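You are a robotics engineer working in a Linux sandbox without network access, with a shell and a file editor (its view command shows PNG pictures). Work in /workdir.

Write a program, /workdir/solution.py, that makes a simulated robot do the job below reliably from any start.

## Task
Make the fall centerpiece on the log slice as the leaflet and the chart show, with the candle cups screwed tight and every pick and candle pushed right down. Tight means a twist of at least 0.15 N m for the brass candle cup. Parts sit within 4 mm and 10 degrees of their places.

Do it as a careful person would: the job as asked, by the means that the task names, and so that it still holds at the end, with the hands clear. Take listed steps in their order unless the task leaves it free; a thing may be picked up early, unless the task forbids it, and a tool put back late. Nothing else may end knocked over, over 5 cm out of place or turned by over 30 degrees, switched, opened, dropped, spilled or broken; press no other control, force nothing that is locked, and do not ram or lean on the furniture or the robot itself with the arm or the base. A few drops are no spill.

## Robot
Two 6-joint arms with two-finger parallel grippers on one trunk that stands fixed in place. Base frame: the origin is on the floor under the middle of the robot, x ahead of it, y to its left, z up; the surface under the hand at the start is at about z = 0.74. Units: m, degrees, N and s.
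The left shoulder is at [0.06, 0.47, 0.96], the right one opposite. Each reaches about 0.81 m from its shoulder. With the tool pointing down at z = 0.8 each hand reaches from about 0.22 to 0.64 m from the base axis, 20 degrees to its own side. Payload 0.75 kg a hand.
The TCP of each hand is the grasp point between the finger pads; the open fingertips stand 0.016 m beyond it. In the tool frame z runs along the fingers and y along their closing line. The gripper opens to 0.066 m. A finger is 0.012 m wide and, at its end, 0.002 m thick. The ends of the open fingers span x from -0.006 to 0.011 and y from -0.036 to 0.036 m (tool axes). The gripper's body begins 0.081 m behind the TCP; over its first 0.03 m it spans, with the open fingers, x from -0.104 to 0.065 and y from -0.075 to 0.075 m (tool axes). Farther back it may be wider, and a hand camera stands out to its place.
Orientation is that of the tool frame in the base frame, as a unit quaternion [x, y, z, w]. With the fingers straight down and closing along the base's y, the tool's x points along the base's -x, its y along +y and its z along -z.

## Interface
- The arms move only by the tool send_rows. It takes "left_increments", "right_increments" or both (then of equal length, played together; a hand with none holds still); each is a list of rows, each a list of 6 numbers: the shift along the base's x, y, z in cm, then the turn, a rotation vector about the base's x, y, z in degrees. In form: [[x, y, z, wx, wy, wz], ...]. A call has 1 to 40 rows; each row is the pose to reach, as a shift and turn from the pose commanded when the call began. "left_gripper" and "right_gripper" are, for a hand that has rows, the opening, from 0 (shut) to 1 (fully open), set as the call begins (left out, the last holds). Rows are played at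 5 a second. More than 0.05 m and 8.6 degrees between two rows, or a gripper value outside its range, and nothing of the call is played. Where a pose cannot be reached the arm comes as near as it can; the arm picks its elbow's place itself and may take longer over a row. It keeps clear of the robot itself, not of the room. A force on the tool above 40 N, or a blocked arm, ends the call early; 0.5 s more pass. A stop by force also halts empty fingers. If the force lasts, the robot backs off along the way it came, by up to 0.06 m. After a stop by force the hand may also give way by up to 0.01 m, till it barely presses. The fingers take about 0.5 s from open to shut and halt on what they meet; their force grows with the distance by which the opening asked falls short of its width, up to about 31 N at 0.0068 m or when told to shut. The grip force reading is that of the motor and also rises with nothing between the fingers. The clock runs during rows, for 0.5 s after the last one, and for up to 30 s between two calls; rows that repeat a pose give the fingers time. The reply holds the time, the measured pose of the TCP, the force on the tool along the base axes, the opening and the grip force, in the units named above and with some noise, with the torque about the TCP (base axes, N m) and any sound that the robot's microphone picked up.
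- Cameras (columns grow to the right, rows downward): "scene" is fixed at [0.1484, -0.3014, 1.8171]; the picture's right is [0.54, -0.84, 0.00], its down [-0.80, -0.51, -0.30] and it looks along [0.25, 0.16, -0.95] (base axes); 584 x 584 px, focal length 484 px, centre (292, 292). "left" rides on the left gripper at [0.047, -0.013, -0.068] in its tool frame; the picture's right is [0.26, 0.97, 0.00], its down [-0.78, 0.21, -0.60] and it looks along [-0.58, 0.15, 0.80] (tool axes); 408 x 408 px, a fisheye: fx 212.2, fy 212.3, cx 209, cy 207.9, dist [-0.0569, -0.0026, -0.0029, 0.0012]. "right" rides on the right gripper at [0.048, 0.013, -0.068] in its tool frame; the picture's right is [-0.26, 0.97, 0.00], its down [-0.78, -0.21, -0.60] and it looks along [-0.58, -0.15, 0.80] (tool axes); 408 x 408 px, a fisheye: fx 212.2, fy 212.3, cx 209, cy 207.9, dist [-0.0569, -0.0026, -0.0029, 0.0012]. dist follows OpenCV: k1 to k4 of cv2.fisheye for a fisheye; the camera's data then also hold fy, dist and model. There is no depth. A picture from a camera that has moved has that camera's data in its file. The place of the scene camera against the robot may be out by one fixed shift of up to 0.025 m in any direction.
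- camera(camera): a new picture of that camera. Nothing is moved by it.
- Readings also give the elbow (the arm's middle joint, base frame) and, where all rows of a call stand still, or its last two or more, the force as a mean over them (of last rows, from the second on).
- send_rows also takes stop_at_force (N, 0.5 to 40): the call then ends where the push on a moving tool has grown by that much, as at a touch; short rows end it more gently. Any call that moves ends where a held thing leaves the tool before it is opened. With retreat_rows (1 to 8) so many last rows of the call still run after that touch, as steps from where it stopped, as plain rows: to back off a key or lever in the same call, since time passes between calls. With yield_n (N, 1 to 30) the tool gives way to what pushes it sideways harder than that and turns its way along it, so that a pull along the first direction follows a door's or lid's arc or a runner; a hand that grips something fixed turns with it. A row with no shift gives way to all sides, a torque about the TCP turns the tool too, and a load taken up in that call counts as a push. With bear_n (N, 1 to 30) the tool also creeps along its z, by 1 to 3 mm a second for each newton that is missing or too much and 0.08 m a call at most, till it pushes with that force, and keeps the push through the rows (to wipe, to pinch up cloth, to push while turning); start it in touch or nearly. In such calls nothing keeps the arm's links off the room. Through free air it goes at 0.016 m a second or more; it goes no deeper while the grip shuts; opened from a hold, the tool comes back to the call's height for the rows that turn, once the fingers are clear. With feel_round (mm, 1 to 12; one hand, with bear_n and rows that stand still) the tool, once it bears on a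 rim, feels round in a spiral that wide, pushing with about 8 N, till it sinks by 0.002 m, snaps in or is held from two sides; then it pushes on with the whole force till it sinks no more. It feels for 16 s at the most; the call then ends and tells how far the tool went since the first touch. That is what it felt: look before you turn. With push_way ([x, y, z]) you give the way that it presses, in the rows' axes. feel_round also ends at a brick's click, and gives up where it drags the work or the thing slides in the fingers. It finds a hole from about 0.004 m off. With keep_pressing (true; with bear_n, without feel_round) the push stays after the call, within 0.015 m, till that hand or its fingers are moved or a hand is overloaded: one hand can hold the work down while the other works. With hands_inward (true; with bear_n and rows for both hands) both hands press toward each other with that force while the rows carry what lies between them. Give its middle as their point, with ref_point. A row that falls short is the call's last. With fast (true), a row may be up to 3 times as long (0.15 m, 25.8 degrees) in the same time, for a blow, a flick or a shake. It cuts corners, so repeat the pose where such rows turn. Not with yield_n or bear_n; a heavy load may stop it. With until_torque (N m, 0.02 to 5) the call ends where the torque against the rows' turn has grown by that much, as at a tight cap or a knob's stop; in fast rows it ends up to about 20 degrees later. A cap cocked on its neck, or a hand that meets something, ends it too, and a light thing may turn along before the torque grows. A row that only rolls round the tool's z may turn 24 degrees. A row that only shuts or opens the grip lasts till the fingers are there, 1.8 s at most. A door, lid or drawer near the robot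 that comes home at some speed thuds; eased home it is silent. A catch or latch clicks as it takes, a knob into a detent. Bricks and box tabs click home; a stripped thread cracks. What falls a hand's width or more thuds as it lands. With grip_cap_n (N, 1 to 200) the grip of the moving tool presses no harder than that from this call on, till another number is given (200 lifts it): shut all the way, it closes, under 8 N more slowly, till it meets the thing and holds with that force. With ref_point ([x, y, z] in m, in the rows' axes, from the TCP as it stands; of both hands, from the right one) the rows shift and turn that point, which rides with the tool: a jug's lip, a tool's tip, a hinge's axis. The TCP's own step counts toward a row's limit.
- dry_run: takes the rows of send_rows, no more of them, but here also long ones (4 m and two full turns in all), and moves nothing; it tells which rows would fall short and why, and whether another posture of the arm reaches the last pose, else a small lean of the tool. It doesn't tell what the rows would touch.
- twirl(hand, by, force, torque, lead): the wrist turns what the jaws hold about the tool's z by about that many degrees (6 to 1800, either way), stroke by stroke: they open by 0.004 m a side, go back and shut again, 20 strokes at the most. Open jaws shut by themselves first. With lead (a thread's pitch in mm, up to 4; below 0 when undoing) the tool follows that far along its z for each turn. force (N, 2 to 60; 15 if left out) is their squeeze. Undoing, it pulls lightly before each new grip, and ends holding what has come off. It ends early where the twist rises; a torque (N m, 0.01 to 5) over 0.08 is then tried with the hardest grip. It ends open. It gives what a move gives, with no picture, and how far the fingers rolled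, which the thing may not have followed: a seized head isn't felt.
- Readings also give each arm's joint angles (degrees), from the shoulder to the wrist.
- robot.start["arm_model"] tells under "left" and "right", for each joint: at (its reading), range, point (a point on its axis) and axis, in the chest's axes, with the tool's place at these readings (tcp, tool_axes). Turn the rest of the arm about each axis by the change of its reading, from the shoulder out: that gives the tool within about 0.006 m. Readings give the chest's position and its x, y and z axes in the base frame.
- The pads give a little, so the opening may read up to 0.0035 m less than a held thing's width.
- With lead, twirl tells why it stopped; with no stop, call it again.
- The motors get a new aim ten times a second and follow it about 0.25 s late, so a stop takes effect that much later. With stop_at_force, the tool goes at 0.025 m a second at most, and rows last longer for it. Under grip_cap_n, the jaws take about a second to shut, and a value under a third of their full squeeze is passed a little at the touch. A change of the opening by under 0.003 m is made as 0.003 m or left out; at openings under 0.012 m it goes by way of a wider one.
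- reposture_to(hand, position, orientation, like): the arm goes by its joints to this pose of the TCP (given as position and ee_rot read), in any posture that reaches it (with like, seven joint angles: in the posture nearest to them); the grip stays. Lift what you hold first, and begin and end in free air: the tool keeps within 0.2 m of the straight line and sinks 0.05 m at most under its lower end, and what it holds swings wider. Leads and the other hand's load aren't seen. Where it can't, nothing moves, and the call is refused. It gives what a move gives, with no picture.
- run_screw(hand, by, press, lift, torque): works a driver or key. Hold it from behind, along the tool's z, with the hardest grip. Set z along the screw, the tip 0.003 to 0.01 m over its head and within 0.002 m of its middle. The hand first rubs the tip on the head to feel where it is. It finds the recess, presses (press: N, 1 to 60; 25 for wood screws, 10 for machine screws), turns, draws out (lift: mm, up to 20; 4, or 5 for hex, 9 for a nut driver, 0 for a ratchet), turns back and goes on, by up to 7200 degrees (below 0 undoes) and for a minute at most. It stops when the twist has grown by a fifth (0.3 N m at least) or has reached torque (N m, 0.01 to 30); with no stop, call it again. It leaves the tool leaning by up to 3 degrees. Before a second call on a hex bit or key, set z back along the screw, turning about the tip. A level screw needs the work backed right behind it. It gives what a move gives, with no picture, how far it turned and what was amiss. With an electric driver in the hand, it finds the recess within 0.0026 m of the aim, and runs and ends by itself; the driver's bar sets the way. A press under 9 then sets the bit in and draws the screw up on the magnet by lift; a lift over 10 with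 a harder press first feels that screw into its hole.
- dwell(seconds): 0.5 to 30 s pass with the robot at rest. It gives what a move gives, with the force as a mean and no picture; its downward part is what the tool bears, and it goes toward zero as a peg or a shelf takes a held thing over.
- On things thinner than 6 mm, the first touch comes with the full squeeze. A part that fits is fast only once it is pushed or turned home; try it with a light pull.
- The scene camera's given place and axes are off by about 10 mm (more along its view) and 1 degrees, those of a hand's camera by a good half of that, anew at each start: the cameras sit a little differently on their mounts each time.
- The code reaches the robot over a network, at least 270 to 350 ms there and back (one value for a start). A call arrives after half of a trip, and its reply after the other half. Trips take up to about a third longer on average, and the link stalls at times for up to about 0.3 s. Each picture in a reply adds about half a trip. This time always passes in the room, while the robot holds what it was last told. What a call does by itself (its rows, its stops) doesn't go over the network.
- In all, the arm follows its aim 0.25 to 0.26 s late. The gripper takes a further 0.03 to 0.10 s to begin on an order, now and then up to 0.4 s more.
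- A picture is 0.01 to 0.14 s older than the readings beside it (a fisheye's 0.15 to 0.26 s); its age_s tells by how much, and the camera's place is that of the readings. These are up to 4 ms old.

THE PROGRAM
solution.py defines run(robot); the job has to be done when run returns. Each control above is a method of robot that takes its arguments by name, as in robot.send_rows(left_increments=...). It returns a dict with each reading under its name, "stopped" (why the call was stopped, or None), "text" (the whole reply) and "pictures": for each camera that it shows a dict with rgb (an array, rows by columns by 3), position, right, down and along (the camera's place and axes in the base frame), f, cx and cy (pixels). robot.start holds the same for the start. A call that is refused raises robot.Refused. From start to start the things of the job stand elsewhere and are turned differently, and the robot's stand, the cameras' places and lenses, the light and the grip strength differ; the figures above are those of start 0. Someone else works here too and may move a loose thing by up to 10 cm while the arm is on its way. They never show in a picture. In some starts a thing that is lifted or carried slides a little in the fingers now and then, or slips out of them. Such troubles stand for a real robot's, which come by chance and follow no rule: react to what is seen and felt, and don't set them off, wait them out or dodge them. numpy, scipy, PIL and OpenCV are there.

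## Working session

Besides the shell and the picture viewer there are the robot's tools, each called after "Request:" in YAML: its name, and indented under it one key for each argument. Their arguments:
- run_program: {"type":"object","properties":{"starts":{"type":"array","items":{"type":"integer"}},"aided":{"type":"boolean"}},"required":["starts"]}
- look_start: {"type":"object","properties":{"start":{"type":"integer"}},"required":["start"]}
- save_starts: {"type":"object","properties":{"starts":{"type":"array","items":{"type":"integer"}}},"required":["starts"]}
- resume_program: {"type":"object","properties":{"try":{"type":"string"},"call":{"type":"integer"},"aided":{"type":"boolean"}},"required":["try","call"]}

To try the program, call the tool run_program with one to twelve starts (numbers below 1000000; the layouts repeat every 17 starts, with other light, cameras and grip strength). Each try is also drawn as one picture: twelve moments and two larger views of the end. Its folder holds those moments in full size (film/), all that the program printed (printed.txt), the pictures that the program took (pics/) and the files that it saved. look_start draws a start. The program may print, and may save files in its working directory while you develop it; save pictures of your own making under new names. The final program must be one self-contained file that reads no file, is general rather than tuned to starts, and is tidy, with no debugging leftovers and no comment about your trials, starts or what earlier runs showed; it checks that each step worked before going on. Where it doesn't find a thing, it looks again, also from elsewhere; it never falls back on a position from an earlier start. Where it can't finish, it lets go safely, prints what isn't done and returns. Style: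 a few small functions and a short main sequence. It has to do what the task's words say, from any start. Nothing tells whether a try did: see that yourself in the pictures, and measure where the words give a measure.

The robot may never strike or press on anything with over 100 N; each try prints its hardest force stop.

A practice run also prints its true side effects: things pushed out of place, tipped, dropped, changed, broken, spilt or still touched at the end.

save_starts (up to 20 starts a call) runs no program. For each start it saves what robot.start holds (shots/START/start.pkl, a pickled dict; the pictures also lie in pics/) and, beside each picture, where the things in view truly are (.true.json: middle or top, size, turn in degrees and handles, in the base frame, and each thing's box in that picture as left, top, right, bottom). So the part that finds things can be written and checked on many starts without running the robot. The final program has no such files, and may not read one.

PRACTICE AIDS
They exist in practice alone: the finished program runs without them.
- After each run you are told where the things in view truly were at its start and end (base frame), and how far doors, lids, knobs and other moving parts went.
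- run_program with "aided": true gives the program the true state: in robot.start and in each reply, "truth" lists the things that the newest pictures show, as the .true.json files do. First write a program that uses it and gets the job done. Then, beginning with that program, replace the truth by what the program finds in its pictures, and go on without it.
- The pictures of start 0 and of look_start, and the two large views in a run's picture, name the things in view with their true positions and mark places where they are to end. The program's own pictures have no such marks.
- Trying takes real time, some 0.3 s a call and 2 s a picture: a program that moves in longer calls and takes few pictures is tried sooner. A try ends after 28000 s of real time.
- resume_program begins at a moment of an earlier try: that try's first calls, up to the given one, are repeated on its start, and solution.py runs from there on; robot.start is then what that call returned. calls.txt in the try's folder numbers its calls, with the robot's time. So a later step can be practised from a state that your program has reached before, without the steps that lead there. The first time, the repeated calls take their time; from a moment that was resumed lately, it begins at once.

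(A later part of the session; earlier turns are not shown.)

```bash
cd /workdir && cat src/i_regrip.py src/j_insert.py src/k_main.py
```

```text
# ------------------------------------------- turning a part, from hand to hand

def stem_holds(kind):
    """Holds on the end of a part's stem, from below and aslant."""
    turns = [rot_z(np.radians(spin)) @ rot_y(np.radians(180 - slant))
             for spin in range(0, 360, 180 if kind is SIGN else 20) for slant in (-80, -65, -50, -35, 35, 50, 65, 80)]
    return [inverse(pose(kind.tip - [0, 0, 0.007 + kind.foot[:, 1].max() / 2] - 0.009 * R[:, 2], R)) for R in turns]


def gap_between(hold, opening, other_hold, other_opening):
    """How near two hands come to each other on one part."""
    relative = hold @ inverse(other_hold)
    fingers = [finger_points(width, range(14, -30, -4), 5) for width in (opening, other_opening)]
    bodies = [hand_points(width) for width in (opening, other_opening)]
    rear = bodies[0][:, 2] < -0.04
    return min(cdist(fingers[0], apply(relative, fingers[1])).min(),
               cdist(bodies[0][rear], apply(relative, bodies[1])).min() - 0.02)


def meetings(kind, giver, hold, opening, wanted, taker_opening):
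    """Ways to pass a part to the other hand in one of the wanted holds, the best first:
    (cost, the giver's pose, the taker's hold)."""
    options, over = [], np.array([0, -SIDE[giver.hand], 0])
    for other in wanted:
        a, b = hold[2, :3], other[2, :3]
        if not 100 < angle(a, b) < 155:
            continue
        R = np.c_[over, -UP, np.cross(over, -UP)] @ np.array([unit(a - b), unit(a + b), unit(np.cross(a, b))])
        for yaw in (0, 0.3, -0.3):
            T = pose(STATION - 0.05 * UP, rot_z(yaw) @ R)
            if all(reach(arm.hand, backed(T @ inverse(h), by)) is not None
                   for arm, h in ((giver, hold), (giver.other, other)) for by in (0, 0.09)):
                cost = crowding(gap_between(hold, opening, other, taker_opening)) + 0.05 * abs(angle(a, b) - 115)
                cost += crowding(gap_round(kind, other, taker_opening) + 0.004)
                options.append((cost, T @ inverse(hold), other))
                break
    return sorted(options, key=lambda option: option[0])


def hand_over(part, place, wanted, opening, squeeze):
    """The other hand takes the part in the wanted hold, and the first lets go and draws back.
    False if its fingers came upon nothing; the first then keeps the part."""
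    giver, taker = part.arm, part.arm.other
    taker.line(backed(taker.tool, 0.05))
    giver.swing(backward(giver.hand, place), rest=3)
    grasp = giver.tool @ part.hold @ inverse(wanted)
    arrived = taker.swing(backward(taker.hand, backed(grasp, 0.09)), opening=opening / 1000, grip_cap_n=200) and \
        taker.line(backed(grasp, 0.025), step=0.008) and taker.line(grasp, step=0.003, rest=2) and taker.line(grasp, rest=2)
    st(taker, "  taker off %s" % (1000 * (inverse(grasp) @ taker.tool)[:3, 3]).round(1))
    if not arrived or taker.grip(0, squeeze) < 0.0007:
        st(taker, "  taker missed")
        taker.grip(opening / 1000)
        taker.line(backed(taker.tool, 0.08))
        return False
    st(taker, "  taker shut")
    hold = inverse(taker.tool) @ giver.tool @ part.hold
    giver.grip(min(giver.width + 0.018, 0.066))
    part.arm, part.hold = taker, hold
    giver.line(backed(giver.tool, 0.08), step=0.006)
    if taker.width < 0.0007:
        part.arm = None
        raise Trouble("the %s fell between the hands" % part.kind.name)
    return True


def regrip(part, hold):
    """Changes the hold on a part: the other hand has it by the stem meanwhile."""
    arm, kind = part.arm, part.kind
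    narrow = round(2000 * kind.foot[:, 1].max()) + 14
    before, after = opening_for(kind, part.hold, 14), opening_for(kind, hold, 18)
    wanted = [hold @ pose([0, 0, 0], rot_z(spin)) for spin in np.radians([0] if kind is SIGN else range(0, 360, 20))]
    options = [(first[0] + second[0], first, second)
               for first in meetings(kind, arm, part.hold, before, stem_holds(kind), narrow)[:8]
               for second in meetings(kind, arm.other, first[2], narrow, wanted, after)[:1]]
    if not options:
        raise Trouble("the %s can't be turned in the hands" % kind.name)
    _, first, second = min(options, key=lambda option: option[0])
    note("  regrip", first[0], second[0])
    if hand_over(part, *first[1:], narrow, 30) and not hand_over(part, *second[1:], after, kind.squeeze):
        raise Trouble("the %s could not be passed from hand to hand" % kind.name)
# ------------------------------------------------------------- seating parts

POKES = ring(0.001 * np.sqrt(np.arange(11))[:, None], 137.5 * np.arange(11))


def sight_seat(scene, part, seat):
    """Corrects the log's pose by a look at the seat from the hand that holds the part."""
    view = part.arm.look()
    if seat.kind is not CANDLE:
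        return sight_holes(scene, view, seat.mouth)
    cup = scene.log @ pose(seat.mouth * [1, 1, 0] + CUP.tip[2] * UP, hand_turn(0))
    candle = apply(inverse(cup) @ part.arm.tool @ part.hold, 1.1 * CANDLE.body)
    T, likeness = fit_solids([Patch(view, cup[:3, 3], 0.035, count=64)], [("gold", CUP.head, candle)], cup,
                             shift=(0.005, 0.005, 0), edges=(0.003, 0.001))
    note("  cup", likeness, 1000 * (T - cup)[:3, 3])
    if likeness > 0.4:
        scene.move_log(shifted(scene.log, T[:3, 3] - cup[:3, 3]))
    return likeness > 0.4


def enter(arm, tip, mouth, pokes):
    """Lets the tip down at these places round a mouth, till it sinks well below the rim."""
    rim = mouth[2] - 0.003
    for offset in pokes:
        low = arm.lower(tip, mouth + offset - 0.012 * UP)
        st(arm, "  poke %s" % (1000 * (apply(arm.tool, tip) - mouth)).round(1))
        if not rim - 0.003 < low < mouth[2] + 0.009:
            return low < rim
        rim = max(rim, low)
        arm.line(shifted(arm.tool, (rim + 0.008 - low) * UP), step=0.004)
    return False


def insert(scene, part, seat, attempt):
    """Puts a held part into its seat and pushes it right down. False if it didn't go in; it is then lifted clear."""
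    arm, kind, tip = part.arm, part.kind, apply(part.hold, part.kind.tip)
    in_log = inverse(scene.log) @ placing(scene, arm, part, part.hold, seat, GIVE)[1]
    T = scene.log @ in_log
    aside = 0.022 * unit(T[:3, 0] * [1, 1, 0]) * (part.hold[0, 2] < 0.3) + 0.012 * level(137.5 * attempt) * (attempt > 0)
    park(arm.other)
    travel(scene, arm, shifted(T, (seat.depth + 0.04) * UP - aside), apply(part.hold, kind.body))
    check_held(part)
    if not sight_seat(scene, part, seat):
        note("  unseen")
        return False
    T, mouth, pokes = scene.log @ in_log, apply(scene.log, seat.mouth), POKES @ rot_z(attempt)
    if kind is CUP:  # it sinks so little that the stud's top is felt first, to compare
        pokes = np.vstack([0.005 * T[:3, 1] * [1, 1, 0], pokes])
    near = all(arm.line(shifted(T, (seat.depth + gap) * UP), step=0.005, stop_at_force=14) for gap in (0.02, 0.012))
    if near and (seat.depth == 0 or enter(arm, tip, mouth, pokes)):
        low = arm.lower(tip, np.r_[apply(arm.tool, tip)[:2], mouth[2] - seat.depth - 0.008], force=kind.push)
        st(arm, "  pushed %s" % (1000 * (apply(arm.tool, tip) - mouth)).round(1))
        check_held(part)
        if low < mouth[2] - seat.depth + 0.0065:
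            return True
    arm.line(shifted(arm.tool, 0.035 * UP), step=0.005)
    return False


def move(scene, part, arm, grasp, seat):
    """Takes a part, learns how it is held, turns it in the hands if need be, and leaves it in a seat."""
    take(scene, arm, part, grasp)
    least, better = best_hold(scene, arm, part, seat)
    for attempt in range(6):
        measure(scene, part)
        cost = placing(scene, arm, part, part.hold, seat, GIVE)[0]
        note("  cost %.1f least %.1f" % (cost, least))
        if cost > least + REGRIP * (1 + attempt):
            regrip(part, better)
        elif insert(scene, part, seat, attempt):
            part.T = scene.seated(seat)
            let_go(part)
            if not is_there(scene, arm, part):
                raise Trouble("the %s did not stay in its place" % part.kind.name)
            part.seat = seat
            return
    raise Trouble("the %s does not go into its place" % part.kind.name)


# ------------------------------------------------------------- screwing cups

TIGHT = 0.18  # N m as the wrist reads it, its own friction included
STRIDE = 6  # degrees a row


def best_stroke(scene, arms, cup):
    """The arm, and the tool's axes with which it turns a cup clockwise, as far as it can in one grip."""
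    options = []
    for arm in arms:
        for lean in LEANS[2:-3]:
            poses = [pose(cup.centre, hand_turn(heading, lean)) for heading in range(360, -360, -STRIDE)]
            costs = pose_costs(scene, arm, cup, poses, [inverse(T) @ cup.T for T in poses], 14, 0.03)
            first = 0
            for i, T in enumerate(poses):
                if costs[i] > 10:
                    first = i + 1
                elif i > first and np.abs(backward(arm.hand, T) - backward(arm.hand, poses[i - 1])).max() > 0.3:
                    first = i
                elif 4 < i - first < 40:
                    options.append((costs[first:i + 1].max() + 40 / (i - first), arm, poses[first:i + 1]))
    if not options:
        raise Trouble("no hand can turn the candle cup")
    _, arm, poses = min(options, key=lambda option: option[0])
    note("  screw", arm.hand, len(poses), angle(poses[0][:3, 2], -UP))
    return arm, [T[:3, :3] for T in poses]


def begin_stroke(scene, arms, cup):
    """Brings a hand round a cup; gives the arm, and its joint angles along a stroke just above that place."""
    arm, turns = best_stroke(scene, arms, cup)
    reach_for(scene, arm, cup, pose(cup.centre, turns[0]))
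    path = [backward(arm.hand, pose(cup.centre + 0.005 * UP, R)) for R in turns]
    if any(q is None for q in path):
        raise Trouble("the candle cup is out of reach")
    return arm, np.array(path)


def grip_cup(arm):
    arm.grip(0)
    st(arm, "  grip")
    if not holding(arm, CUP):
        raise Trouble("the candle cup is not in the fingers")


def release_cup(arm):
    arm.play([arm.at_rest] * 2)
    arm.grip(0.042)


def twist(arm):
    """The torque that the hand puts on what it holds, clockwise as seen from the wrist."""
    return -np.dot(arm.reply[arm.hand + "_ft_torque"], arm.tool[:3, 2])


def run_down(scene, arms, cup):
    """Turns a cup down its stud, stroke by stroke, till the twist rises. False if it only spins."""
    arm, path = begin_stroke(scene, arms, cup)
    for _ in range(0, 1800, STRIDE * len(path)):
        grip_cup(arm)
        free = arm.follow(arm.joints + path - path[0], push=3, until_torque=0.12) and twist(arm) < TIGHT
        row = max(1, norm(path - arm.joints).argmin())
        st(arm, "  stroke to %d twist %.2f" % (_ // len(path) * (len(path) - 1) + STRIDE * row, twist(arm)))
        release_cup(arm)
        if not free:
            cup.T = shifted(cup.T, UP * (LOG_Z + CUP.tip[2] - cup.centre[2]))
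            return True
        arm.follow([arm.joints, *path[row::-1]])
        arm.lower(np.zeros(3), cup.centre, force=8)
    return False


def is_tight(scene, arms, cup):
    """Twists a cup slowly with the hardest grip, and tells whether it holds against that."""
    arm, path = begin_stroke(scene, arms, cup)
    grip_cup(arm)
    creep, twists = arm.joints + np.outer(np.arange(9) / 4, path[1] - path[0]), []
    for step in zip(creep, creep[1:]):
        arm.follow(step)
        twists.append(twist(arm))
    st(arm, "  creep %s" % np.round(twists, 2))
    release_cup(arm)
    arm.line(shifted(arm.tool, 0.04 * UP), step=0.006)
    return sorted(twists)[-3] > TIGHT


def screw(scene, arms, cup):
    """Screws a cup tight. One that only spins is not on the thread, and counts as loose again."""
    for _ in range(3):
        if not run_down(scene, arms, cup):
            cup.seat = None
            return
        if is_tight(scene, arms, cup):
            return
    raise Trouble("the candle cup does not get tight")
# ------------------------------------------------------------ the whole job

def survey(scene, arms):
    """Looks over the whole table: finds the parts that are not yet in their seats, and what is in the way."""
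    views, aside = [], 0.03 * level(137.5 * scene.surveys) * (scene.surveys > 0)
    scene.surveys += 1
    for arm in arms:
        park(arm.other)
        views += sweep(arm, shifted(scene.log, aside))
    follow_log(scene, views)
    parts = [part for part in scene.parts if part.seat]
    found = [part for kind in KINDS for part in spot_parts(views, scene.log, kind)]
    for part in sorted(found, key=lambda part: -part.likeness):
        if sum(p.kind is part.kind for p in parts) < part.kind.count and not any(overlap(part, p) for p in parts):
            part.seat = seat_of(scene, part)
            parts.append(part)
    scene.update(parts, relief(views, scene.log))
    saved(scene, arms, views)


def follow_log(scene, views):
    """Takes up the log's new place if its holes show that it has been moved."""
    found = [search_log(view, scene.log) + (view,) for view in good_views(views, scene.log[:3, 3], 5)]
    log, holes, _, view = max(found, key=lambda match: len(match[1]))
    note("  log", len(holes), None if log is None else 1000 * (flat(log) - scene.log)[:2, 3])
    if len(holes) >= 5 and norm(apply(flat(log), HOLES) - apply(scene.log, HOLES)).max() > 0.006:
        scene.move_log(flat(log))
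    sight_holes(scene, view, np.zeros(3))


def seat_of(scene, part):
    """The seat that a part is found to sit in, if any."""
    for seat in scene.seats:
        off = np.abs(part.centre - scene.seated(seat)[:3, 3])
        if seat.kind is part.kind and (off < (0.008 if part.kind.is_pick else 0.012)).all():
            part.T = scene.seated(seat)
            return seat
    return None


def overlap(a, b):
    return min(distance_to(shape, b.T, a.centre) for shape in (b.kind.head, b.kind.foot)) < 0.006


def part_for(scene, seat):
    """The part for a seat: one that is on the log already, or else its share from right to left."""
    parts = [part for part in scene.parts if part.kind is seat.kind and (part.seat is seat or part.seat not in scene.seats)]
    if not parts:
        raise Trouble("a %s is not to be seen" % seat.kind.name)
    on_log = [part for part in parts if norm((part.centre - scene.log[:3, 3])[:2]) < LOG_RADIUS]
    if on_log:
        return min(on_log, key=lambda part: norm(part.centre - scene.seated(seat)[:3, 3]))
    seats = [s for s in scene.seats if s.kind is seat.kind and all(part.seat is not s for part in scene.parts)]
    rank = sum(s.mouth[1] < seat.mouth[1] for s in seats)
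    return sorted(parts, key=lambda part: part.centre[1])[min(rank, len(parts) - 1)]


def free_hands(scene, arms):
    """Lays down whatever is held and draws both arms back."""
    for part in scene.parts:
        if part.arm:
            set_down(scene, part)
    for arm in arms:
        if arm.tool[2, 3] < 0.9:
            arm.grip(arm.width + 0.008)
        park(arm)


def fill(scene, arms, seat):
    """Gets a part into this seat; after any trouble it looks the table over and begins again."""
    lost = not scene.parts
    for _ in range(7):
        try:
            if lost:
                free_hands(scene, arms)
                survey(scene, arms)
                lost = False
            part = part_for(scene, seat)
            if part.seat is not seat:
                move(scene, part, *plan(scene, arms, part, seat))
            if part.seat is seat and part.kind is CUP:
                screw(scene, arms, part)
            if part.seat is seat:
                done(scene, arms, part)
                return
        except Trouble as trouble:
            print("Looking again, as %s." % trouble)
            note("TROUBLE", trouble)
            scene.parts = [part for part in scene.parts if part.seat is not seat]
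            lost = True
    raise Trouble("a %s could not be put in its place" % seat.kind.name)


def run(robot):
    arms = right, left = Arm(robot, "right"), Arm(robot, "left")
    right.other, left.other = left, right
    scene = Scene(np.eye(4))
    to_do = list(scene.seats)
    try:
        try:
            scene.log = calibrate(arms)
            while to_do:
                fill(scene, arms, to_do[0])
                to_do.pop(0)
        finally:
            free_hands(scene, arms)
    except Trouble as trouble:
        print("Stopped, as %s." % trouble)
    print("Not done: %s." % ", ".join(seat.kind.name for seat in to_do) if to_do else "The centerpiece is done.")
```

```bash
cd /workdir && cat src/c_log.py src/d_parts.py src/f_survey.py
```

```text
# ---------------------------------------------- the log, and calibration on it

def dark_spots(rgb):
    """Middles of the small dark spots that have bare wood all round them."""
    rgb = rgb.astype(np.float32)
    grey = rgb @ np.float32([0.5, 0.4, 0.1])
    ground = cv2.morphologyEx(cv2.GaussianBlur(grey, (0, 0), 0.7), cv2.MORPH_CLOSE, disc(11))
    count, labels, stats, _ = cv2.connectedComponentsWithStats(((grey < 0.7 * ground) & (ground > 45)).astype(np.uint8))
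    spots = []
    for i in range(1, count):
        x, y, w, h, area = stats[i]
        if area < 3 or max(w, h) > 44 or min(x, y) < 4 or max(x + w, y + h) > len(grey) - 4:
            continue
        box = np.s_[y - 4:y + h + 4, x - 4:x + w + 4]
        spot = (labels[box] == i).astype(np.uint8)
        near, wider, widest = (cv2.dilate(spot, np.ones((n, n), np.uint8)) > 0 for n in (3, 5, 7))
        rim, rim_grey = rgb[box][widest & ~wider], grey[box][widest & ~wider]
        red, green, blue = rim.T
        wood = (red > 1.15 * blue) & (red > green) & (green > 0.66 * red) & (rim_grey > 0.7 * np.median(rim_grey))
        weight = np.clip(0.85 - grey[box] / (np.median(rim_grey) + 1), 0, 0.6) * near
        if wood.mean() > 0.95 and weight.max() > 0.2:
            rows, columns = np.mgrid[box]
            spots.append([np.average(columns, weights=weight), np.average(rows, weights=weight)])
    return np.array(spots).reshape(-1, 2)


def disc(radius):
    return cv2.getStructuringElement(cv2.MORPH_ELLIPSE, (2 * radius + 1, 2 * radius + 1))


def match_holes(view, spots, log, gates=(12, 6, 2), stiffness=(10, 3)):
    """Pairs spots with the log's holes, from a rough pose: the pose, the holes' numbers, their pixels."""
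    x, weights = np.zeros(6), np.repeat(stiffness, 3)
    for gate in gates:
        gaps = norm(view.project(apply(log @ pose6(x), HOLES))[:, None] - spots[None])
        holes = np.flatnonzero(gaps.min(1, initial=1e3) < gate)
        if len(holes) < 3:
            return log, holes[:0], spots[:0]
        seen = spots[gaps[holes].argmin(1)]
        x = least_squares(lambda x: np.r_[(view.project(apply(log @ pose6(x), HOLES[holes])) - seen).ravel(),
                                          x * weights], x, loss="soft_l1", f_scale=0.5).x
    good = norm(view.project(apply(log @ pose6(x), HOLES[holes])) - seen) < 0.8
    return log @ pose6(x), holes[good], seen[good]


def search_log(view, roughly=None):
    """Finds the ring of holes anywhere in a picture; `roughly`, a pose of the log, narrows its turn."""
    spots = dark_spots(view.rgb)
    places = view.on_level(spots, LOG_Z)
    guesses = []
    for a in places:
        for b in places:
            half = norm(b - a) / 2
            if 0.04 < half < 0.118:
                centre = (a + b) / 2 + np.cross(UP, unit(b - a)) * np.sqrt(0.12 ** 2 - half ** 2)
                guesses.append((np.maximum(0, 1 - np.abs(norm(places - centre) - 0.12) / 0.015).sum(), centre, a))
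    best = (None, [], [])
    for _, centre, spot in sorted(guesses, key=lambda g: -g[0])[:3]:
        for hole in HOLES:
            R = rot_z(np.radians(heading_of(spot - centre) - heading_of(hole)))
            if roughly is None or angle(R[:, 0], roughly[:3, 0]) < 14:
                best = max(best, match_holes(view, spots, pose(centre, R), (16, 8, 3, 2)), key=lambda m: len(m[1]))
    return best


def camera_pose(arm, target, heading, lean, roll, distance, sight=(-0.33, 0, 0.94)):
    """The tool's pose from which its camera sees the target along `sight`, a direction in the tool's axes."""
    R = turn(level(heading) * np.radians(roll)) @ hand_turn(heading, lean)
    return pose(target - R @ (unit(sight) * distance + arm.camera_mount[:3, 3]), R)


def within_reach(arm, T, lowest):
    """Joint angles for this pose, lifted and drawn toward the shoulder as far as need be."""
    T = shifted(T, UP * max(0, lowest - T[2, 3]))
    for _ in range(40):
        q = reach(arm.hand, T)
        if q is not None:
            return q
        T = shifted(T, 0.01 * unit(shoulder(arm.hand) - T[:3, 3]) * [1, 1, 0])
    return None


def park(arm):
    """Draws the arm back to its own side."""
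    home = backward(arm.hand, pose([0.30, 0.47 * SIDE[arm.hand], 1.05], hand_turn(0)))
    risen = within_reach(arm, arm.tool, 0.97)
    if arm.tool[2, 3] < 0.96 and risen is not None:
        arm.line(forward(arm.hand, risen), step=0.02)
    if np.abs(home - arm.joints).max() > 0.05:
        arm.swing(home)


def at_station(arm, roll, point=np.zeros(3)):
    """The pose in which a hand points at the other, its last joint at `roll`, with a point of it at the station."""
    R = hand_turn(-90 * SIDE[arm.hand], 55)
    if roll is not None:
        R = R @ rot_z(np.radians(roll) - backward(arm.hand, pose(STATION, R))[5])
    return pose(STATION - R @ point, R)


def flat(log):
    return pose(np.r_[log[:2, 3], LOG_Z], rot_z(np.radians(heading_of(log[:3, 0]))))


def find_log(arm):
    """Looks about for the log's ring of holes, then squarely at it; gives the log's rough pose."""
    for x, y in ((0.42, -0.08), (0.42, 0.05), (0.42, -0.22), (0.30, -0.08), (0.54, -0.08)):
        target = np.array([x, y, LOG_Z])
        for distance in (0.36, 0.28, 0.32):
            outward = heading_of(target - shoulder(arm.hand))
            arm.swing(within_reach(arm, camera_pose(arm, target, outward, 10, 0, distance), 0.95), rest=3)
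            log, holes, _ = search_log(arm.look())
            if len(holes) >= 11 and 0 in holes:
                return flat(log)
            if len(holes) < 5:
                break
            target = flat(log)[:3, 3]
    raise Trouble("the log slice is not to be seen")


CALIBRATION_POSES = (
    (0, 0, 0, 0.26), (0, 30, 0, 0.30), (40, 25, 15, 0.24), (80, 0, 25, 0.22), (115, -20, 0, 0.25),
    (70, -25, -15, 0.30), (30, -20, 0, 0.22), (0, 5, -30, 0.24), (0, 35, 0, 0.22), (0, 5, 30, 0.24),
    (-30, -20, 0, 0.32), (-70, -25, 15, 0.22), (-115, -20, 0, 0.28), (-80, 0, -25, 0.24), (-40, 25, -15, 0.22),
    (0, 15, 0, 0.36))


def sight_log(arm, log):
    """Looks at the log in many postures; gives (view, holes, pixels) for each."""
    sightings = []
    outward = heading_of(log[:3, 3] - shoulder(arm.hand))
    poses = [camera_pose(arm, log[:3, 3], outward + heading, *rest) for heading, *rest in CALIBRATION_POSES]
    for T in poses + [at_station(arm, roll) for roll in (165, 115, 65, -65, -115, -165)]:
        q = within_reach(arm, T, 0.93)
        if q is not None:
            arm.swing(q, rest=3)
            view = arm.look()
            _, holes, pixels = search_log(view, log)
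            if len(holes) >= 6:
                sightings.append((view, holes, pixels))
    return sightings


def fit_arms(arms, sightings, log):
    """Fits both arms' errors and the log's place to the sightings; gives the log's pose and each one's misfit."""
    def unpack(x):
        models = {arm: Arm.USUAL + Arm.SPREAD * m for arm, m in zip(arms, x[3:].reshape(2, -1))}
        return models, log @ pose([0.05 * x[0], 0.05 * x[1], 0], rot_z(0.2 * x[2]))

    def misfits(x):
        models, place = unpack(x)
        return [(view.project(apply(place, HOLES[holes]), view.poses(models[view.arm])[1]) - pixels).ravel()
                for view, holes, pixels in sightings]

    x = np.r_[0, 0, 0, np.concatenate([(arm.model - Arm.USUAL) / Arm.SPREAD for arm in arms])]
    for loss in ("soft_l1", "cauchy"):
        x = least_squares(lambda x: np.concatenate(misfits(x) + [0.7 * x]), x, loss=loss, max_nfev=40).x
    models, place = unpack(x)
    for arm in arms:
        arm.model = models[arm]
    return place, np.array([np.std(m) for m in misfits(x)])


def calibrate(arms):
    """Learns each arm's errors from its pictures of the log's holes; gives the log's pose."""
    for _ in range(3):
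        sightings, log = [], None
        for arm in arms:
            arm.model = Arm.USUAL
            park(arm.other)
            log = find_log(arm) if log is None else log
            sightings.append(sight_log(arm, log))
        if min(map(len, sightings)) >= 8:
            log, misfits = fit_arms(arms, sum(sightings, []), log)
            note("calibration", misfits.round(2), log[:3, 3], heading_of(log[:3, 0]), [arm.model for arm in arms])
            if np.percentile(misfits, 85) < 0.8:
                return log
    raise Trouble("the arms could not be calibrated")
# ------------------------------------------------------------------- parts
# A part's frame lies where it is gripped; its z points to the end that goes into the hole.

def solid(*rings):
    """Points on a solid of revolution, from (z, radius) in mm."""
    a = np.radians(np.arange(0, 360, 22.5))
    return np.vstack([np.c_[r * np.cos(a), r * np.sin(a), z + 0 * a] for z, r in rings]) / 1000


def block(x, y, z):
    """The corners of a box, from its spans in mm."""
    return np.stack(np.meshgrid(x, y, z), -1).reshape(-1, 3) / 1000


class Kind:
    """A sort of part: its head's colour and shape, how far its tip lies, its foot's colour and shape."""

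    def __init__(self, name, count, colour, head, tip, squeeze, foot=None, foot_colour="green"):
        self.name, self.count, self.colour, self.head, self.squeeze = name, count, colour, head, squeeze
        self.tip = np.array([0, 0, tip / 1000])
        self.radius = norm(head[:, :2]).max()
        self.is_pick = foot is None
        self.foot = solid((tip - 22, 2), (tip, 2)) if foot is None else foot
        self.foot_colour = foot_colour
        self.body = np.vstack([self.head, self.foot])
        self.push = {"candle": 16, "candle cup": 4}.get(name, 9)


ROSE_HEAD = solid((-13, 12), (-4, 23), (4, 22), (11, 8))
PUMPKIN = Kind("pumpkin", 4, "orange", solid((-15, 11), (-9, 19), (0, 21), (9, 19), (15, 11)), 40, 25)
RED_ROSE = Kind("red rose", 2, "red", ROSE_HEAD, 42, 14)
WHITE_ROSE = Kind("white rose", 2, "white", ROSE_HEAD, 42, 14)
HYDRANGEA = Kind("hydrangea", 2, "green", solid((-20, 7), (-12, 18), (0, 22), (12, 18), (19, 7)), 47, 14)
CONE = Kind("pine cone", 2, "brown", solid((-27, 5), (-12, 17), (5, 21), (18, 11)), 49, 25)
SIGN = Kind("sign", 1, "slate", block((-29, 29), (-3, 3), (-17.5, 17.5)), 43.5, 30,
            block((-8, 8), (-1.3, 1.3), (17.5, 43.5)), "wood")
CUP = Kind("candle cup", 3, "gold", solid((-10, 14.5), (23, 13.5)), 23, 30, solid((13, 13.5), (23, 13.5)), "brass")
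CANDLE = Kind("candle", 3, "gold", solid((-29, 1.5), (-15, 9.5), (50, 9.5)), 79, 25, solid((20, 9.7), (79, 9.7)), "brass")
KINDS = (CUP, SIGN, PUMPKIN, RED_ROSE, WHITE_ROSE, HYDRANGEA, CONE, CANDLE)  # in the leaflet's order


class Part:
    """A part at its pose T; or in an arm's hand, at the pose `hold` in the tool's frame."""

    def __init__(self, kind, T, likeness):
        self.kind, self.T, self.likeness = kind, T, likeness
        self.seat = self.arm = self.hold = None

    @property
    def centre(self):
        return self.T[:3, 3]

    @property
    def axis(self):
        return self.T[:3, 2]

    @property
    def tilt(self):
        return angle(self.axis, -UP)


def distance_to(shape, T, points):
    """How far points lie outside a solid, taken as a drum (or a slab) with rounded edges."""
    p = np.abs(apply(inverse(T), points) - [0, 0, (shape[:, 2].max() + shape[:, 2].min()) / 2])
    (length, radius), height = shape[:, :2].max(0), np.ptp(shape[:, 2]) / 2
    edge = 0.7 * min(radius, height) * (len(shape) > 32)
    a = np.hypot(np.maximum(p[..., 0] - length + radius, 0), p[..., 1]) - radius + edge
    b = p[..., 2] - height + edge
    return np.hypot(np.maximum(a, 0), np.maximum(b, 0)) + np.minimum(np.maximum(a, b), 0) - edge


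def pointed(T, axis):
    """The pose, turned so that its z lies along the axis."""
    return pose(T[:3, 3], align(T[:3, 2], axis + 1e-6) @ T[:3, :3])


def directions(count):
    """Unit vectors spread evenly over the sphere."""
    z, a = np.linspace(-1, 1, count), 2.39996 * np.arange(count)
    return np.c_[np.sqrt(1 - z * z) * np.cos(a), np.sqrt(1 - z * z) * np.sin(a), z]
# ------------------------------------------------------------------ survey

def sweep(arm, log):
    """Pictures of the table on this arm's side of the log, from a grid of places above it."""
    views, side = [], SIDE[arm.hand]
    for row, y in enumerate((0.10, 0.23, 0.36, 0.49)):
        for x in (-0.18, -0.07, 0.04, 0.15)[::(-1) ** row]:
            target = np.r_[log[:2, 3] + [x, y * side], TABLE_Z]
            outward = target - shoulder(arm.hand)
            lean = np.clip(90 * (norm(outward[:2]) - 0.38), -12, 25)
            q = within_reach(arm, camera_pose(arm, target, heading_of(outward), lean, 0, 0.33, (-0.15, 0, 1)), 1.0)
            if q is not None:
                arm.swing(q, rest=3, opening=0.066)
                views.append(arm.look())
    arm.white = table_grey(views)
    return views


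def pile_up(views, layers, corner, shape, step):
    """Sums, at a lattice of points, the images that `layers` makes of each view."""
    axes = [c + s * np.arange(n) for c, n, s in zip(corner, shape, step)]
    total = np.zeros(shape + layers(views[0]).shape[2:], np.float32)
    for view in views:
        i, j = (np.flatnonzero(np.abs(axes[k] - view.T[k, 3]) < 0.33) for k in (0, 1))
        if len(i) and len(j):
            points = np.stack(np.meshgrid(axes[0][i], axes[1][j], axes[2], indexing="ij"), -1)
            total[i[0]:i[-1] + 1, j[0]:j[-1] + 1] += sample(layers(view), view, points)
    return total


def spot_parts(views, log, kind):
    """The parts of a kind that these views show, the likeliest first."""
    def layers(view):
        values, clear = tones(view)
        return np.dstack([share(values, kind.colour) * clear, clear])

    corner, step = np.r_[0.14, log[1, 3] - 0.68, 0.746], np.array([0.005, 0.005, 0.012])
    total = pile_up(views, layers, corner, (int((log[0, 3] + 0.1) / 0.005), 272, 10), step)
    coloured, size = total[..., 0] / (total[..., 1] + 0.7), 1.8 if kind.is_pick else 1.0
    blob = ndimage.gaussian_filter(coloured, (size, size, 0.5)) - ndimage.gaussian_filter(coloured, (5, 5, 0.5))
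    peaks = np.argwhere((blob == ndimage.maximum_filter(blob, (7, 7, 19))) & (blob > 0.2))
    peaks = sorted(peaks, key=lambda p: -blob[tuple(p)])[:kind.count + 5]
    found = [part for part in (locate(kind, views, corner + step * p) for p in peaks) if part]
    for part in found:
        x, _, z = part.centre
        on_the_chart = x > log[0, 3] + 0.17 + 0.58 * (z - TABLE_Z)
        too_high = z > LOG_Z + 0.01 + kind.tip[2] * np.cos(np.radians(min(part.tilt, 50)))
        too_low = min(z, apply(part.T, kind.tip)[2] + 0.022) < TABLE_Z
        part.likeness -= 0.45 * (on_the_chart or too_high or too_low or x < 0.17)
    parts = []
    for part in sorted(found, key=lambda part: -part.likeness):
        if part.likeness > 0.5 and all(norm(part.centre - p.centre) > 0.025 for p in parts):
            parts.append(part)
    return parts


def relief(views, log):
    """Heights of whatever stands on the table, from where the views' patterns agree:
    (corner, step, heights, the racks' cells)."""
    def layers(view):
        light = np.log(view.rgb.mean(2, dtype=np.float32) + 10)
        clear = cv2.erode(tones(view)[1], disc(4))
        pattern = np.tanh((blur(light, 1.8) - blur(light, 4.5)) / 0.03) * clear
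        return np.dstack([pattern, pattern ** 2, clear])

    corner, step = np.r_[0.14, log[1, 3] - 0.75, TABLE_Z], 0.005
    total, squares, count = np.moveaxis(pile_up(views, layers, corner, (120, 300, 22), [step] * 3), -1, 0)
    pairs = np.maximum(count - 1, 0)
    agreement = (ndimage.gaussian_filter(total ** 2 - squares, 1.3)
                 / (ndimage.gaussian_filter((squares + 0.15 * count) * pairs, 1.3) + 3))
    heights = ndimage.median_filter(agreement.argmax(2) * (agreement.max(2) > 0.3), 3)
    return corner, step, TABLE_Z + step * heights, racks(views, log, corner, step, heights.shape)


def racks(views, log, corner, step, shape):
    """Which cells of the table are covered by a wooden rack."""
    def layers(view):
        values, clear = tones(view)
        return np.dstack([share(values, "wood") * clear, clear])

    wood, count = np.moveaxis(pile_up(views, layers, np.r_[corner[:2], RACK_Z], shape + (1,), [step] * 3)[:, :, 0], -1, 0)
    wooden = np.uint8(wood > 0.7 * (count + 0.3))
    cv2.circle(wooden, np.rint((log[1::-1, 3] - corner[1::-1]) / step).astype(int), round(1.06 * LOG_RADIUS / step), 0, -1)
    covered = np.zeros_like(wooden)
    for outline in cv2.findContours(wooden, cv2.RETR_EXTERNAL, cv2.CHAIN_APPROX_SIMPLE)[0]:
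        if cv2.contourArea(outline) * step ** 2 > 0.012:
            cv2.fillConvexPoly(covered, np.rint(cv2.boxPoints(cv2.minAreaRect(outline))).astype(np.int32), 1)
    return covered > 0
```

```bash
cd /workdir && cat src/e_vision.py; cat /tmp/s5.py; cat /tmp/ld.py; cat build.py
```

```text
# ------------------------------------------------------------------ seeing

ANY = (-9, 9)
COLOURS = {  # share of red, share of green, brightness against the table's, roughness
    "orange": ((0.48, 1), (0.283, 0.343), (0.35, 9), ANY),
    "red": ((0.40, 1), (0, 0.277), ANY, ANY),
    "green": ((0, 0.385), (0.362, 1), ANY, ANY),
    "brown": ((0.385, 0.495), (0.287, 0.347), (-9, 0.48), ANY),
    "gold": ((0.42, 1), (0.354, 1), ANY, ANY),
    "wood": ((0.365, 0.46), (0.32, 0.37), (0.5, 9), ANY),
    "slate": ((0, 0.36), (0, 0.357), (-9, 0.52), ANY),
    "brass": ((0.425, 1), (0.335, 1), ANY, ANY),
    "white": ((0, 0.355), (0, 0.357), (0.55, 9), (0.016, 9)),
}
COLOUR_BLUR = np.float32([0.02, 0.015, 0.13, 0.016])
FINGER = ((14, 10, 4), (0, 12, 12), (-20, 20, 22), (-40, 28, 30), (-75, 30, 32))  # z, half width, thickness in mm


def blur(image, sigma):
    return cv2.GaussianBlur(image, (0, 0), sigma)


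def table_grey(views):
    """What the table's grey looks like in these pictures."""
    c = np.vstack([view.rgb[clear_pixels(view) > 0][::23] for view in views]) + 1.0
    return np.median(c[(c.max(1) < 1.35 * c.min(1)) & (c.mean(1) > 70)], 0)


def clear_pixels(view):
    """1 where neither the lens's edge nor a finger of either hand is in the way."""
    size = len(view.rgb)
    clear = cv2.circle(np.zeros((size, size), np.uint8), (size // 2, size // 2), int(0.49 * size), 1, -1)
    clear[int(0.87 * size):] = 0
    for tool, width in view.hands:
        for side in (-1, 1):
            inner = 500 * width - 1.5
            cuts = [block(np.linspace(-x, x, 5), side * (inner + np.linspace(0, t, 3)), z) for z, x, t in FINGER]
            for a, b in zip(cuts, cuts[1:]):
                points = apply(tool, np.vstack([a, b]))
                if angle(points.mean(0) - view.T[:3, 3], view.T[:3, 2]) < 75:
                    cv2.fillConvexPoly(clear, cv2.convexHull(view.project(points).astype(np.int32)), 0)
    return clear.astype(np.float32)


@lru_cache(maxsize=34)
def tones(view):
    """For each pixel: the four measures of COLOURS, and whether it is clear."""
    c = (blur(view.rgb.astype(np.float32), 0.7) + 2) / np.float32(view.arm.white)
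    total = c.sum(2)
    red, green, light = c[..., 0] / total, c[..., 1] / total, np.log(total)
    grey = cv2.erode(np.float32((red < 0.355) & (green < 0.357) & (total > 1.4)), disc(2))
    smooth = blur(light * grey, 2) / (blur(grey, 2) + 1e-3)
    rough = blur(np.abs(light - smooth) * grey, 2.5) / (blur(grey, 2.5) + 0.1)
    return np.dstack([red, green, total / 3, rough]), clear_pixels(view)


def share(values, colour):
    """How far these tones are of the colour, from 0 to 1."""
    low, high = np.float32(COLOURS[colour]).T
    return np.clip(np.minimum(values - low, high - values) / COLOUR_BLUR + 0.5, 0, 1).prod(-1)


def sample(image, view, points):
    pixels = view.project(points).astype(np.float32)
    return cv2.remap(image, pixels.reshape(len(pixels), -1, 2), None, cv2.INTER_LINEAR).reshape(
        pixels.shape[:-1] + image.shape[2:])


class Patch:
    """What a view shows round a point, on a plane square to the line of sight; all in the frame `frame`."""

    def __init__(self, view, point, half, frame=np.eye(4), count=44):
        self.eye = apply(inverse(frame), view.T[:3, 3])
        self.distance = norm(point - self.eye)
        self.axes = np.array([*across(unit(point - self.eye)), unit(point - self.eye)])
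        self.half, self.count, self.step = half, count, 2 * half / (count - 1)
        self.grid = np.stack(np.meshgrid(*[np.linspace(-half, half, count)] * 2), -1).reshape(-1, 2)
        points = apply(frame, point + self.grid @ self.axes[:2])
        self.tones, self.clear = (sample(image, view, points) for image in tones(view))

    def coloured(self, colour):
        """Each sample's share of a colour; the sign's letters and a cup's hollow are filled in."""
        values = share(self.tones, colour)
        if colour in ("slate", "gold"):
            square = values.reshape(self.count, -1)
            values = cv2.morphologyEx(square, cv2.MORPH_CLOSE, disc(round(0.008 / self.step))).ravel()
        return values

    def leave_out(self, background, colours):
        """Leaves out the samples that are as in the background and of these colours there."""
        unchanged = norm((self.tones - background.tones)[:, :3] / COLOUR_BLUR[:3]) < 1.5
        for colour in colours:
            self.clear[unchanged & (share(background.tones, colour) > 0.2)] = 0

    def flat(self, points):
        p = (points - self.eye) @ self.axes.T
        return p[..., :2] * self.distance / p[..., 2:]

    def outside(self, points):
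        """How far each sample lies outside the outline of a convex solid."""
        flat = self.flat(points)
        hull = flat[cv2.convexHull(np.float32(flat), returnPoints=False)[:, 0]]
        normals = unit((np.roll(hull, -1, 0) - hull)[:, ::-1] * [1, -1])
        return (self.grid @ normals.T - np.sum(hull * normals, 1)).max(1)

    def at(self, values, points):
        """Samples' values where these points show."""
        where = (self.flat(points) + self.half) / self.step
        return ndimage.map_coordinates(values.reshape(self.count, -1), np.moveaxis(where[..., ::-1], -1, 0), order=1)


def fit_solids(patches, pieces, T, turns=(0, 0, 0), edges=(0.004, 0.0012), shift=0.01, slack=0):
    """Moves a part till its outlines match the patches. Pieces are (colour, solid, solid whose outline doesn't
    count); `turns` and `shift` tell how far its pose may be out, `slack` how far all pictures may be out sideways.
    Gives the pose and the likeness, from 0 to 1."""
    seen = np.concatenate([patch.coloured(colour) for colour, _, _ in pieces for patch in patches])
    clear = np.concatenate([patch.clear for patch in patches] * len(pieces)) > 0.5
    scale = np.r_[np.ones(3) * shift, np.radians(turns), slack]
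    free = np.eye(7)[scale > 0] * scale

    def outside(x, which=1):
        x = x @ free
        return np.concatenate([np.ones(len(patch.grid)) if piece[which] is None else
                               patch.outside(apply(T @ pose6(x), piece[which]) + x[6] * patch.axes[0])
                               for piece in pieces for patch in patches])

    x = np.zeros(len(free))
    for edge in edges:
        used = clear & (outside(x) < 0.004 + 2 * edge) & (outside(x, 2) > 0.002)
        x = least_squares(lambda x: np.r_[(np.clip(0.5 - outside(x) / (2 * edge), 0, 1) - seen)[used], x],
                          x, max_nfev=8, xtol=1e-2, ftol=1e-3, x_scale=1.0).x
    inner, outer = used & (outside(x) < -0.0005), used & (outside(x) > 0.0015)
    if slack: note("   slack %.1f mm" % (1000 * (x @ free)[6]))
    return T @ pose6(x @ free), seen[inner].sum() / (inner.sum() + 5) - seen[outer].sum() / (outer.sum() + 5)


def stem_direction(patches, kind, centre, ways):
    """Of these directions, the one along which a pick's stem shows best, and how well, from 0 to 1."""
    points = centre + ways[:, None] * (kind.tip[2] - np.array([0.016, 0.011, 0.006]))[:, None]
    found, tried = 0, 1
    for patch in patches:
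        free = patch.clear * (norm(patch.grid - patch.flat(centre)) > (kind.radius + 0.002 if kind is HYDRANGEA else 0))
        free *= 1 - share(patch.tones, kind.colour) * (kind is not HYDRANGEA and kind is not WHITE_ROSE)
        found = found + patch.at(share(patch.tones, "green") * free, points).sum(1)
        tried = tried + patch.at(free, points).sum(1)
    score = found / (tried + 0.5 * len(patches))
    return unit(np.maximum(score - 0.7 * score.max(), 0) @ ways + 1e-9 * ways[0]), score.max()


def good_views(views, point, count):
    """The views that show a point best: near, and from different sides."""
    def worth(view):
        pixel = view.project(point)
        shown = norm(pixel - view.centre) < 185 and tones(view)[1][int(pixel[1]), int(pixel[0])]
        return shown * (1.5 - 0.01 * max(0, angle(point - view.T[:3, 3], -UP) - 40)) / norm(point - view.T[:3, 3])
    return [view for view in sorted(views, key=worth, reverse=True)[:count] if worth(view) > 0]


def locate_pick(kind, views, point):
    head = [(kind.colour, kind.head, None)]
    patches = [Patch(view, point, 0.05, count=36) for view in views]
    T, likeness = fit_solids(patches, head, pose(point, hand_turn(90)), edges=(0.006, 0.002))
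    if likeness < 0.4:
        return Part(kind, T, likeness)
    patches = [Patch(view, T[:3, 3], 0.048, count=56) for view in views]
    way, shown = stem_direction(patches, kind, T[:3, 3], directions(1500))
    if shown < 0.25:
        return Part(kind, T, likeness - 0.3 * (T[2, 3] < TABLE_Z + 0.02))
    both = head + [("green", kind.foot, kind.head)]
    T, _ = fit_solids(patches, both, pointed(T, way), (30, 30, 0), (0.003, 0.0015))
    return Part(kind, T, fit_solids(patches, head, T, edges=(0.002,))[1])


def lettering(patches, T, side):
    """How much chalk shows on one face of the sign."""
    face = apply(T, block(np.linspace(-14, 14, 9), 3 * side, np.linspace(-6, 12, 7)))
    facing = [patch for patch in patches if side * unit(patch.eye - T[:3, 3]) @ T[:3, 1] > 0.25]
    return np.mean([1 - patch.at(share(patch.tones, "slate"), face) for patch in facing]) if facing else 0


def locate(kind, views, point):
    """Fits a part of this kind near the point, however it stands or lies. None if fewer than two views show it."""
    views = good_views(views, point, 6)
    if len(views) < 2:
        return None
    if kind.is_pick:
        return locate_pick(kind, views, point)
    patches = [Patch(view, point, 0.085 if kind is CANDLE else 0.05) for view in views]
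    head = [(kind.colour, kind.head, solid((50, 12), (79, 12)) if kind is CANDLE else None)]
    part = Part(kind, *fit_solids(patches, head, pose(point, hand_turn(90)), (0, 0, 40 * (kind is SIGN))))
    if kind is not SIGN:
        floors = (TABLE_Z, LOG_Z + 0.002) if kind is CUP else (RACK_Z - 0.02, LOG_Z + 0.0125)
        standing = shifted(part.T, min((z + kind.tip[2] - part.centre[2] for z in floors), key=abs) * UP)
        part.T, part.likeness = fit_solids(patches, head, standing, shift=(0.01, 0.01, 0))
    if kind is SIGN:
        front, back = (lettering(patches, part.T, side) for side in (1, -1))
        part.T = part.T @ pose([0, 0, 0], rot_z(np.pi * (back > front + 0.1)))
        part.likeness -= 0.3 * (max(front, back) < 0.15)
    return part
exec(open('/tmp/ld.py').read())
import os
kit.NOTE[0]=open('/dev/null','w')
def layout(run):
    n=int(sorted(glob.glob('runs/%s/views*.pkl'%run))[0][-8:-4]); sc,arms=offline(run,n); views=load_views('runs/%s/views%04d.pkl'%(run,n))
    sc.parts=[]; kit.sweep=lambda arm,log:[v for v in views if v.arm.hand==arm.hand]; kit.park=lambda a:None; kit.saved=lambda *a:None
    survey(sc,arms); return sc,arms
def whole(run):
    sc,arms=layout(run); out='%2s: n%d'%(run.split('start')[1],len(sc.parts)); t=time.process_time()
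    for seat in sc.seats:
        part=part_for(sc,seat)
        while part.seat is not seat:
            try: arm,g,goal=plan(sc,arms,part,seat)
            except Trouble as e: out+=' !!%s'%e; part.T,part.seat=sc.seated(seat),seat; break
            hold=inverse(g)@part.T
            c=placing(sc,arm,part,hold,goal)[0]; l=best_hold(sc,arm,part,goal)[0]; gc=[c_ for c_,T in grasps(sc,arm,part) if np.allclose(T,g)][0]
            if gc+c>8 or goal is not seat or abs(hold[1,2])>0.1: out+=' %s%s%s g%d L%d p%d%s%s'%(seat.kind.name[-4:].strip(),arm.hand[0].upper(),'h'*(goal is not seat),gc,angle(g[:3,2],-UP),min(c,99),'/%d'%l*bool(c>l+12),' s%d'%np.degrees(np.arcsin(hold[1,2]))*bool(abs(hold[1,2])>0.1))+','
            part.T,part.seat=sc.seated(goal),goal
    print(out,'cpu %d'%(time.process_time()-t),flush=True)
if __name__=='__main__':
    for r in sys.argv[1:]: whole(r)
import sys,glob,types; sys.path.insert(0,'/workdir/dev')
from kit import *
import kit
def offline(run,n):
    d=pickle.load(open('runs/%s/snap%04d.pkl'%(run,n),'rb')); K={k.name:k for k in KINDS}
    sc=Scene(d['log']); sc.bad_grasps=d['bad']; sc.corner,sc.step,room,sc.back=d['room']; sc.room=room.astype(np.float32)
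    for nm,T,l,s in d['parts']:
        p=Part(K[nm],T,l); p.seat=None if s is None else sc.seats[s] if isinstance(s,int) else Seat(K[nm],*s); sc.parts.append(p)
    arms=[]
    for h,(m,w,aim) in zip(('right','left'),d['arms']):
        a=Arm.__new__(Arm); a.hand,a.model,a.white,a.aim=h,m,w,aim; arms.append(a)
    arms[0].other,arms[1].other=arms[1],arms[0]
    return sc,arms
"""python3 build.py debug|final -> solution.py"""
import sys,glob,re,ast
src='\n\n'.join(open(f).read().rstrip('\n')+'\n' for f in sorted(glob.glob('/workdir/src/*.py')))
if sys.argv[1]=='debug':
    kit=open('/workdir/dev/kit.py').read()
    want={'note','Tap','extra','st','save_views','tru','trus','keep','snapshot','saved','done'}
    body='\n'.join(ast.get_source_segment(kit,n) for n in ast.parse(kit).body if getattr(n,'name',None) in want)
    src+='\n\nimport pickle,time,traceback\nnp.set_printoptions(precision=4,suppress=True,linewidth=170)\nNOTE=[None];KEPT=[];OFFSET=[0]\n'+body+'''
_run=run
def run(robot):
    robot=Tap(robot)
    try: _run(robot)
    except Exception: note(traceback.format_exc()); print('EXC',traceback.format_exc()[-200:])
    finally: robot.save()
'''
else:
    src=''.join(l for l in src.splitlines(True) if not re.match(r'\s*(if .*: )?(note|st|keep|saved|done)\(',l))
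open(sys.argv[2] if len(sys.argv)>2 else '/workdir/solution.py','w').write(src); ast.parse(src); print(len(src.splitlines()),'lines')
```

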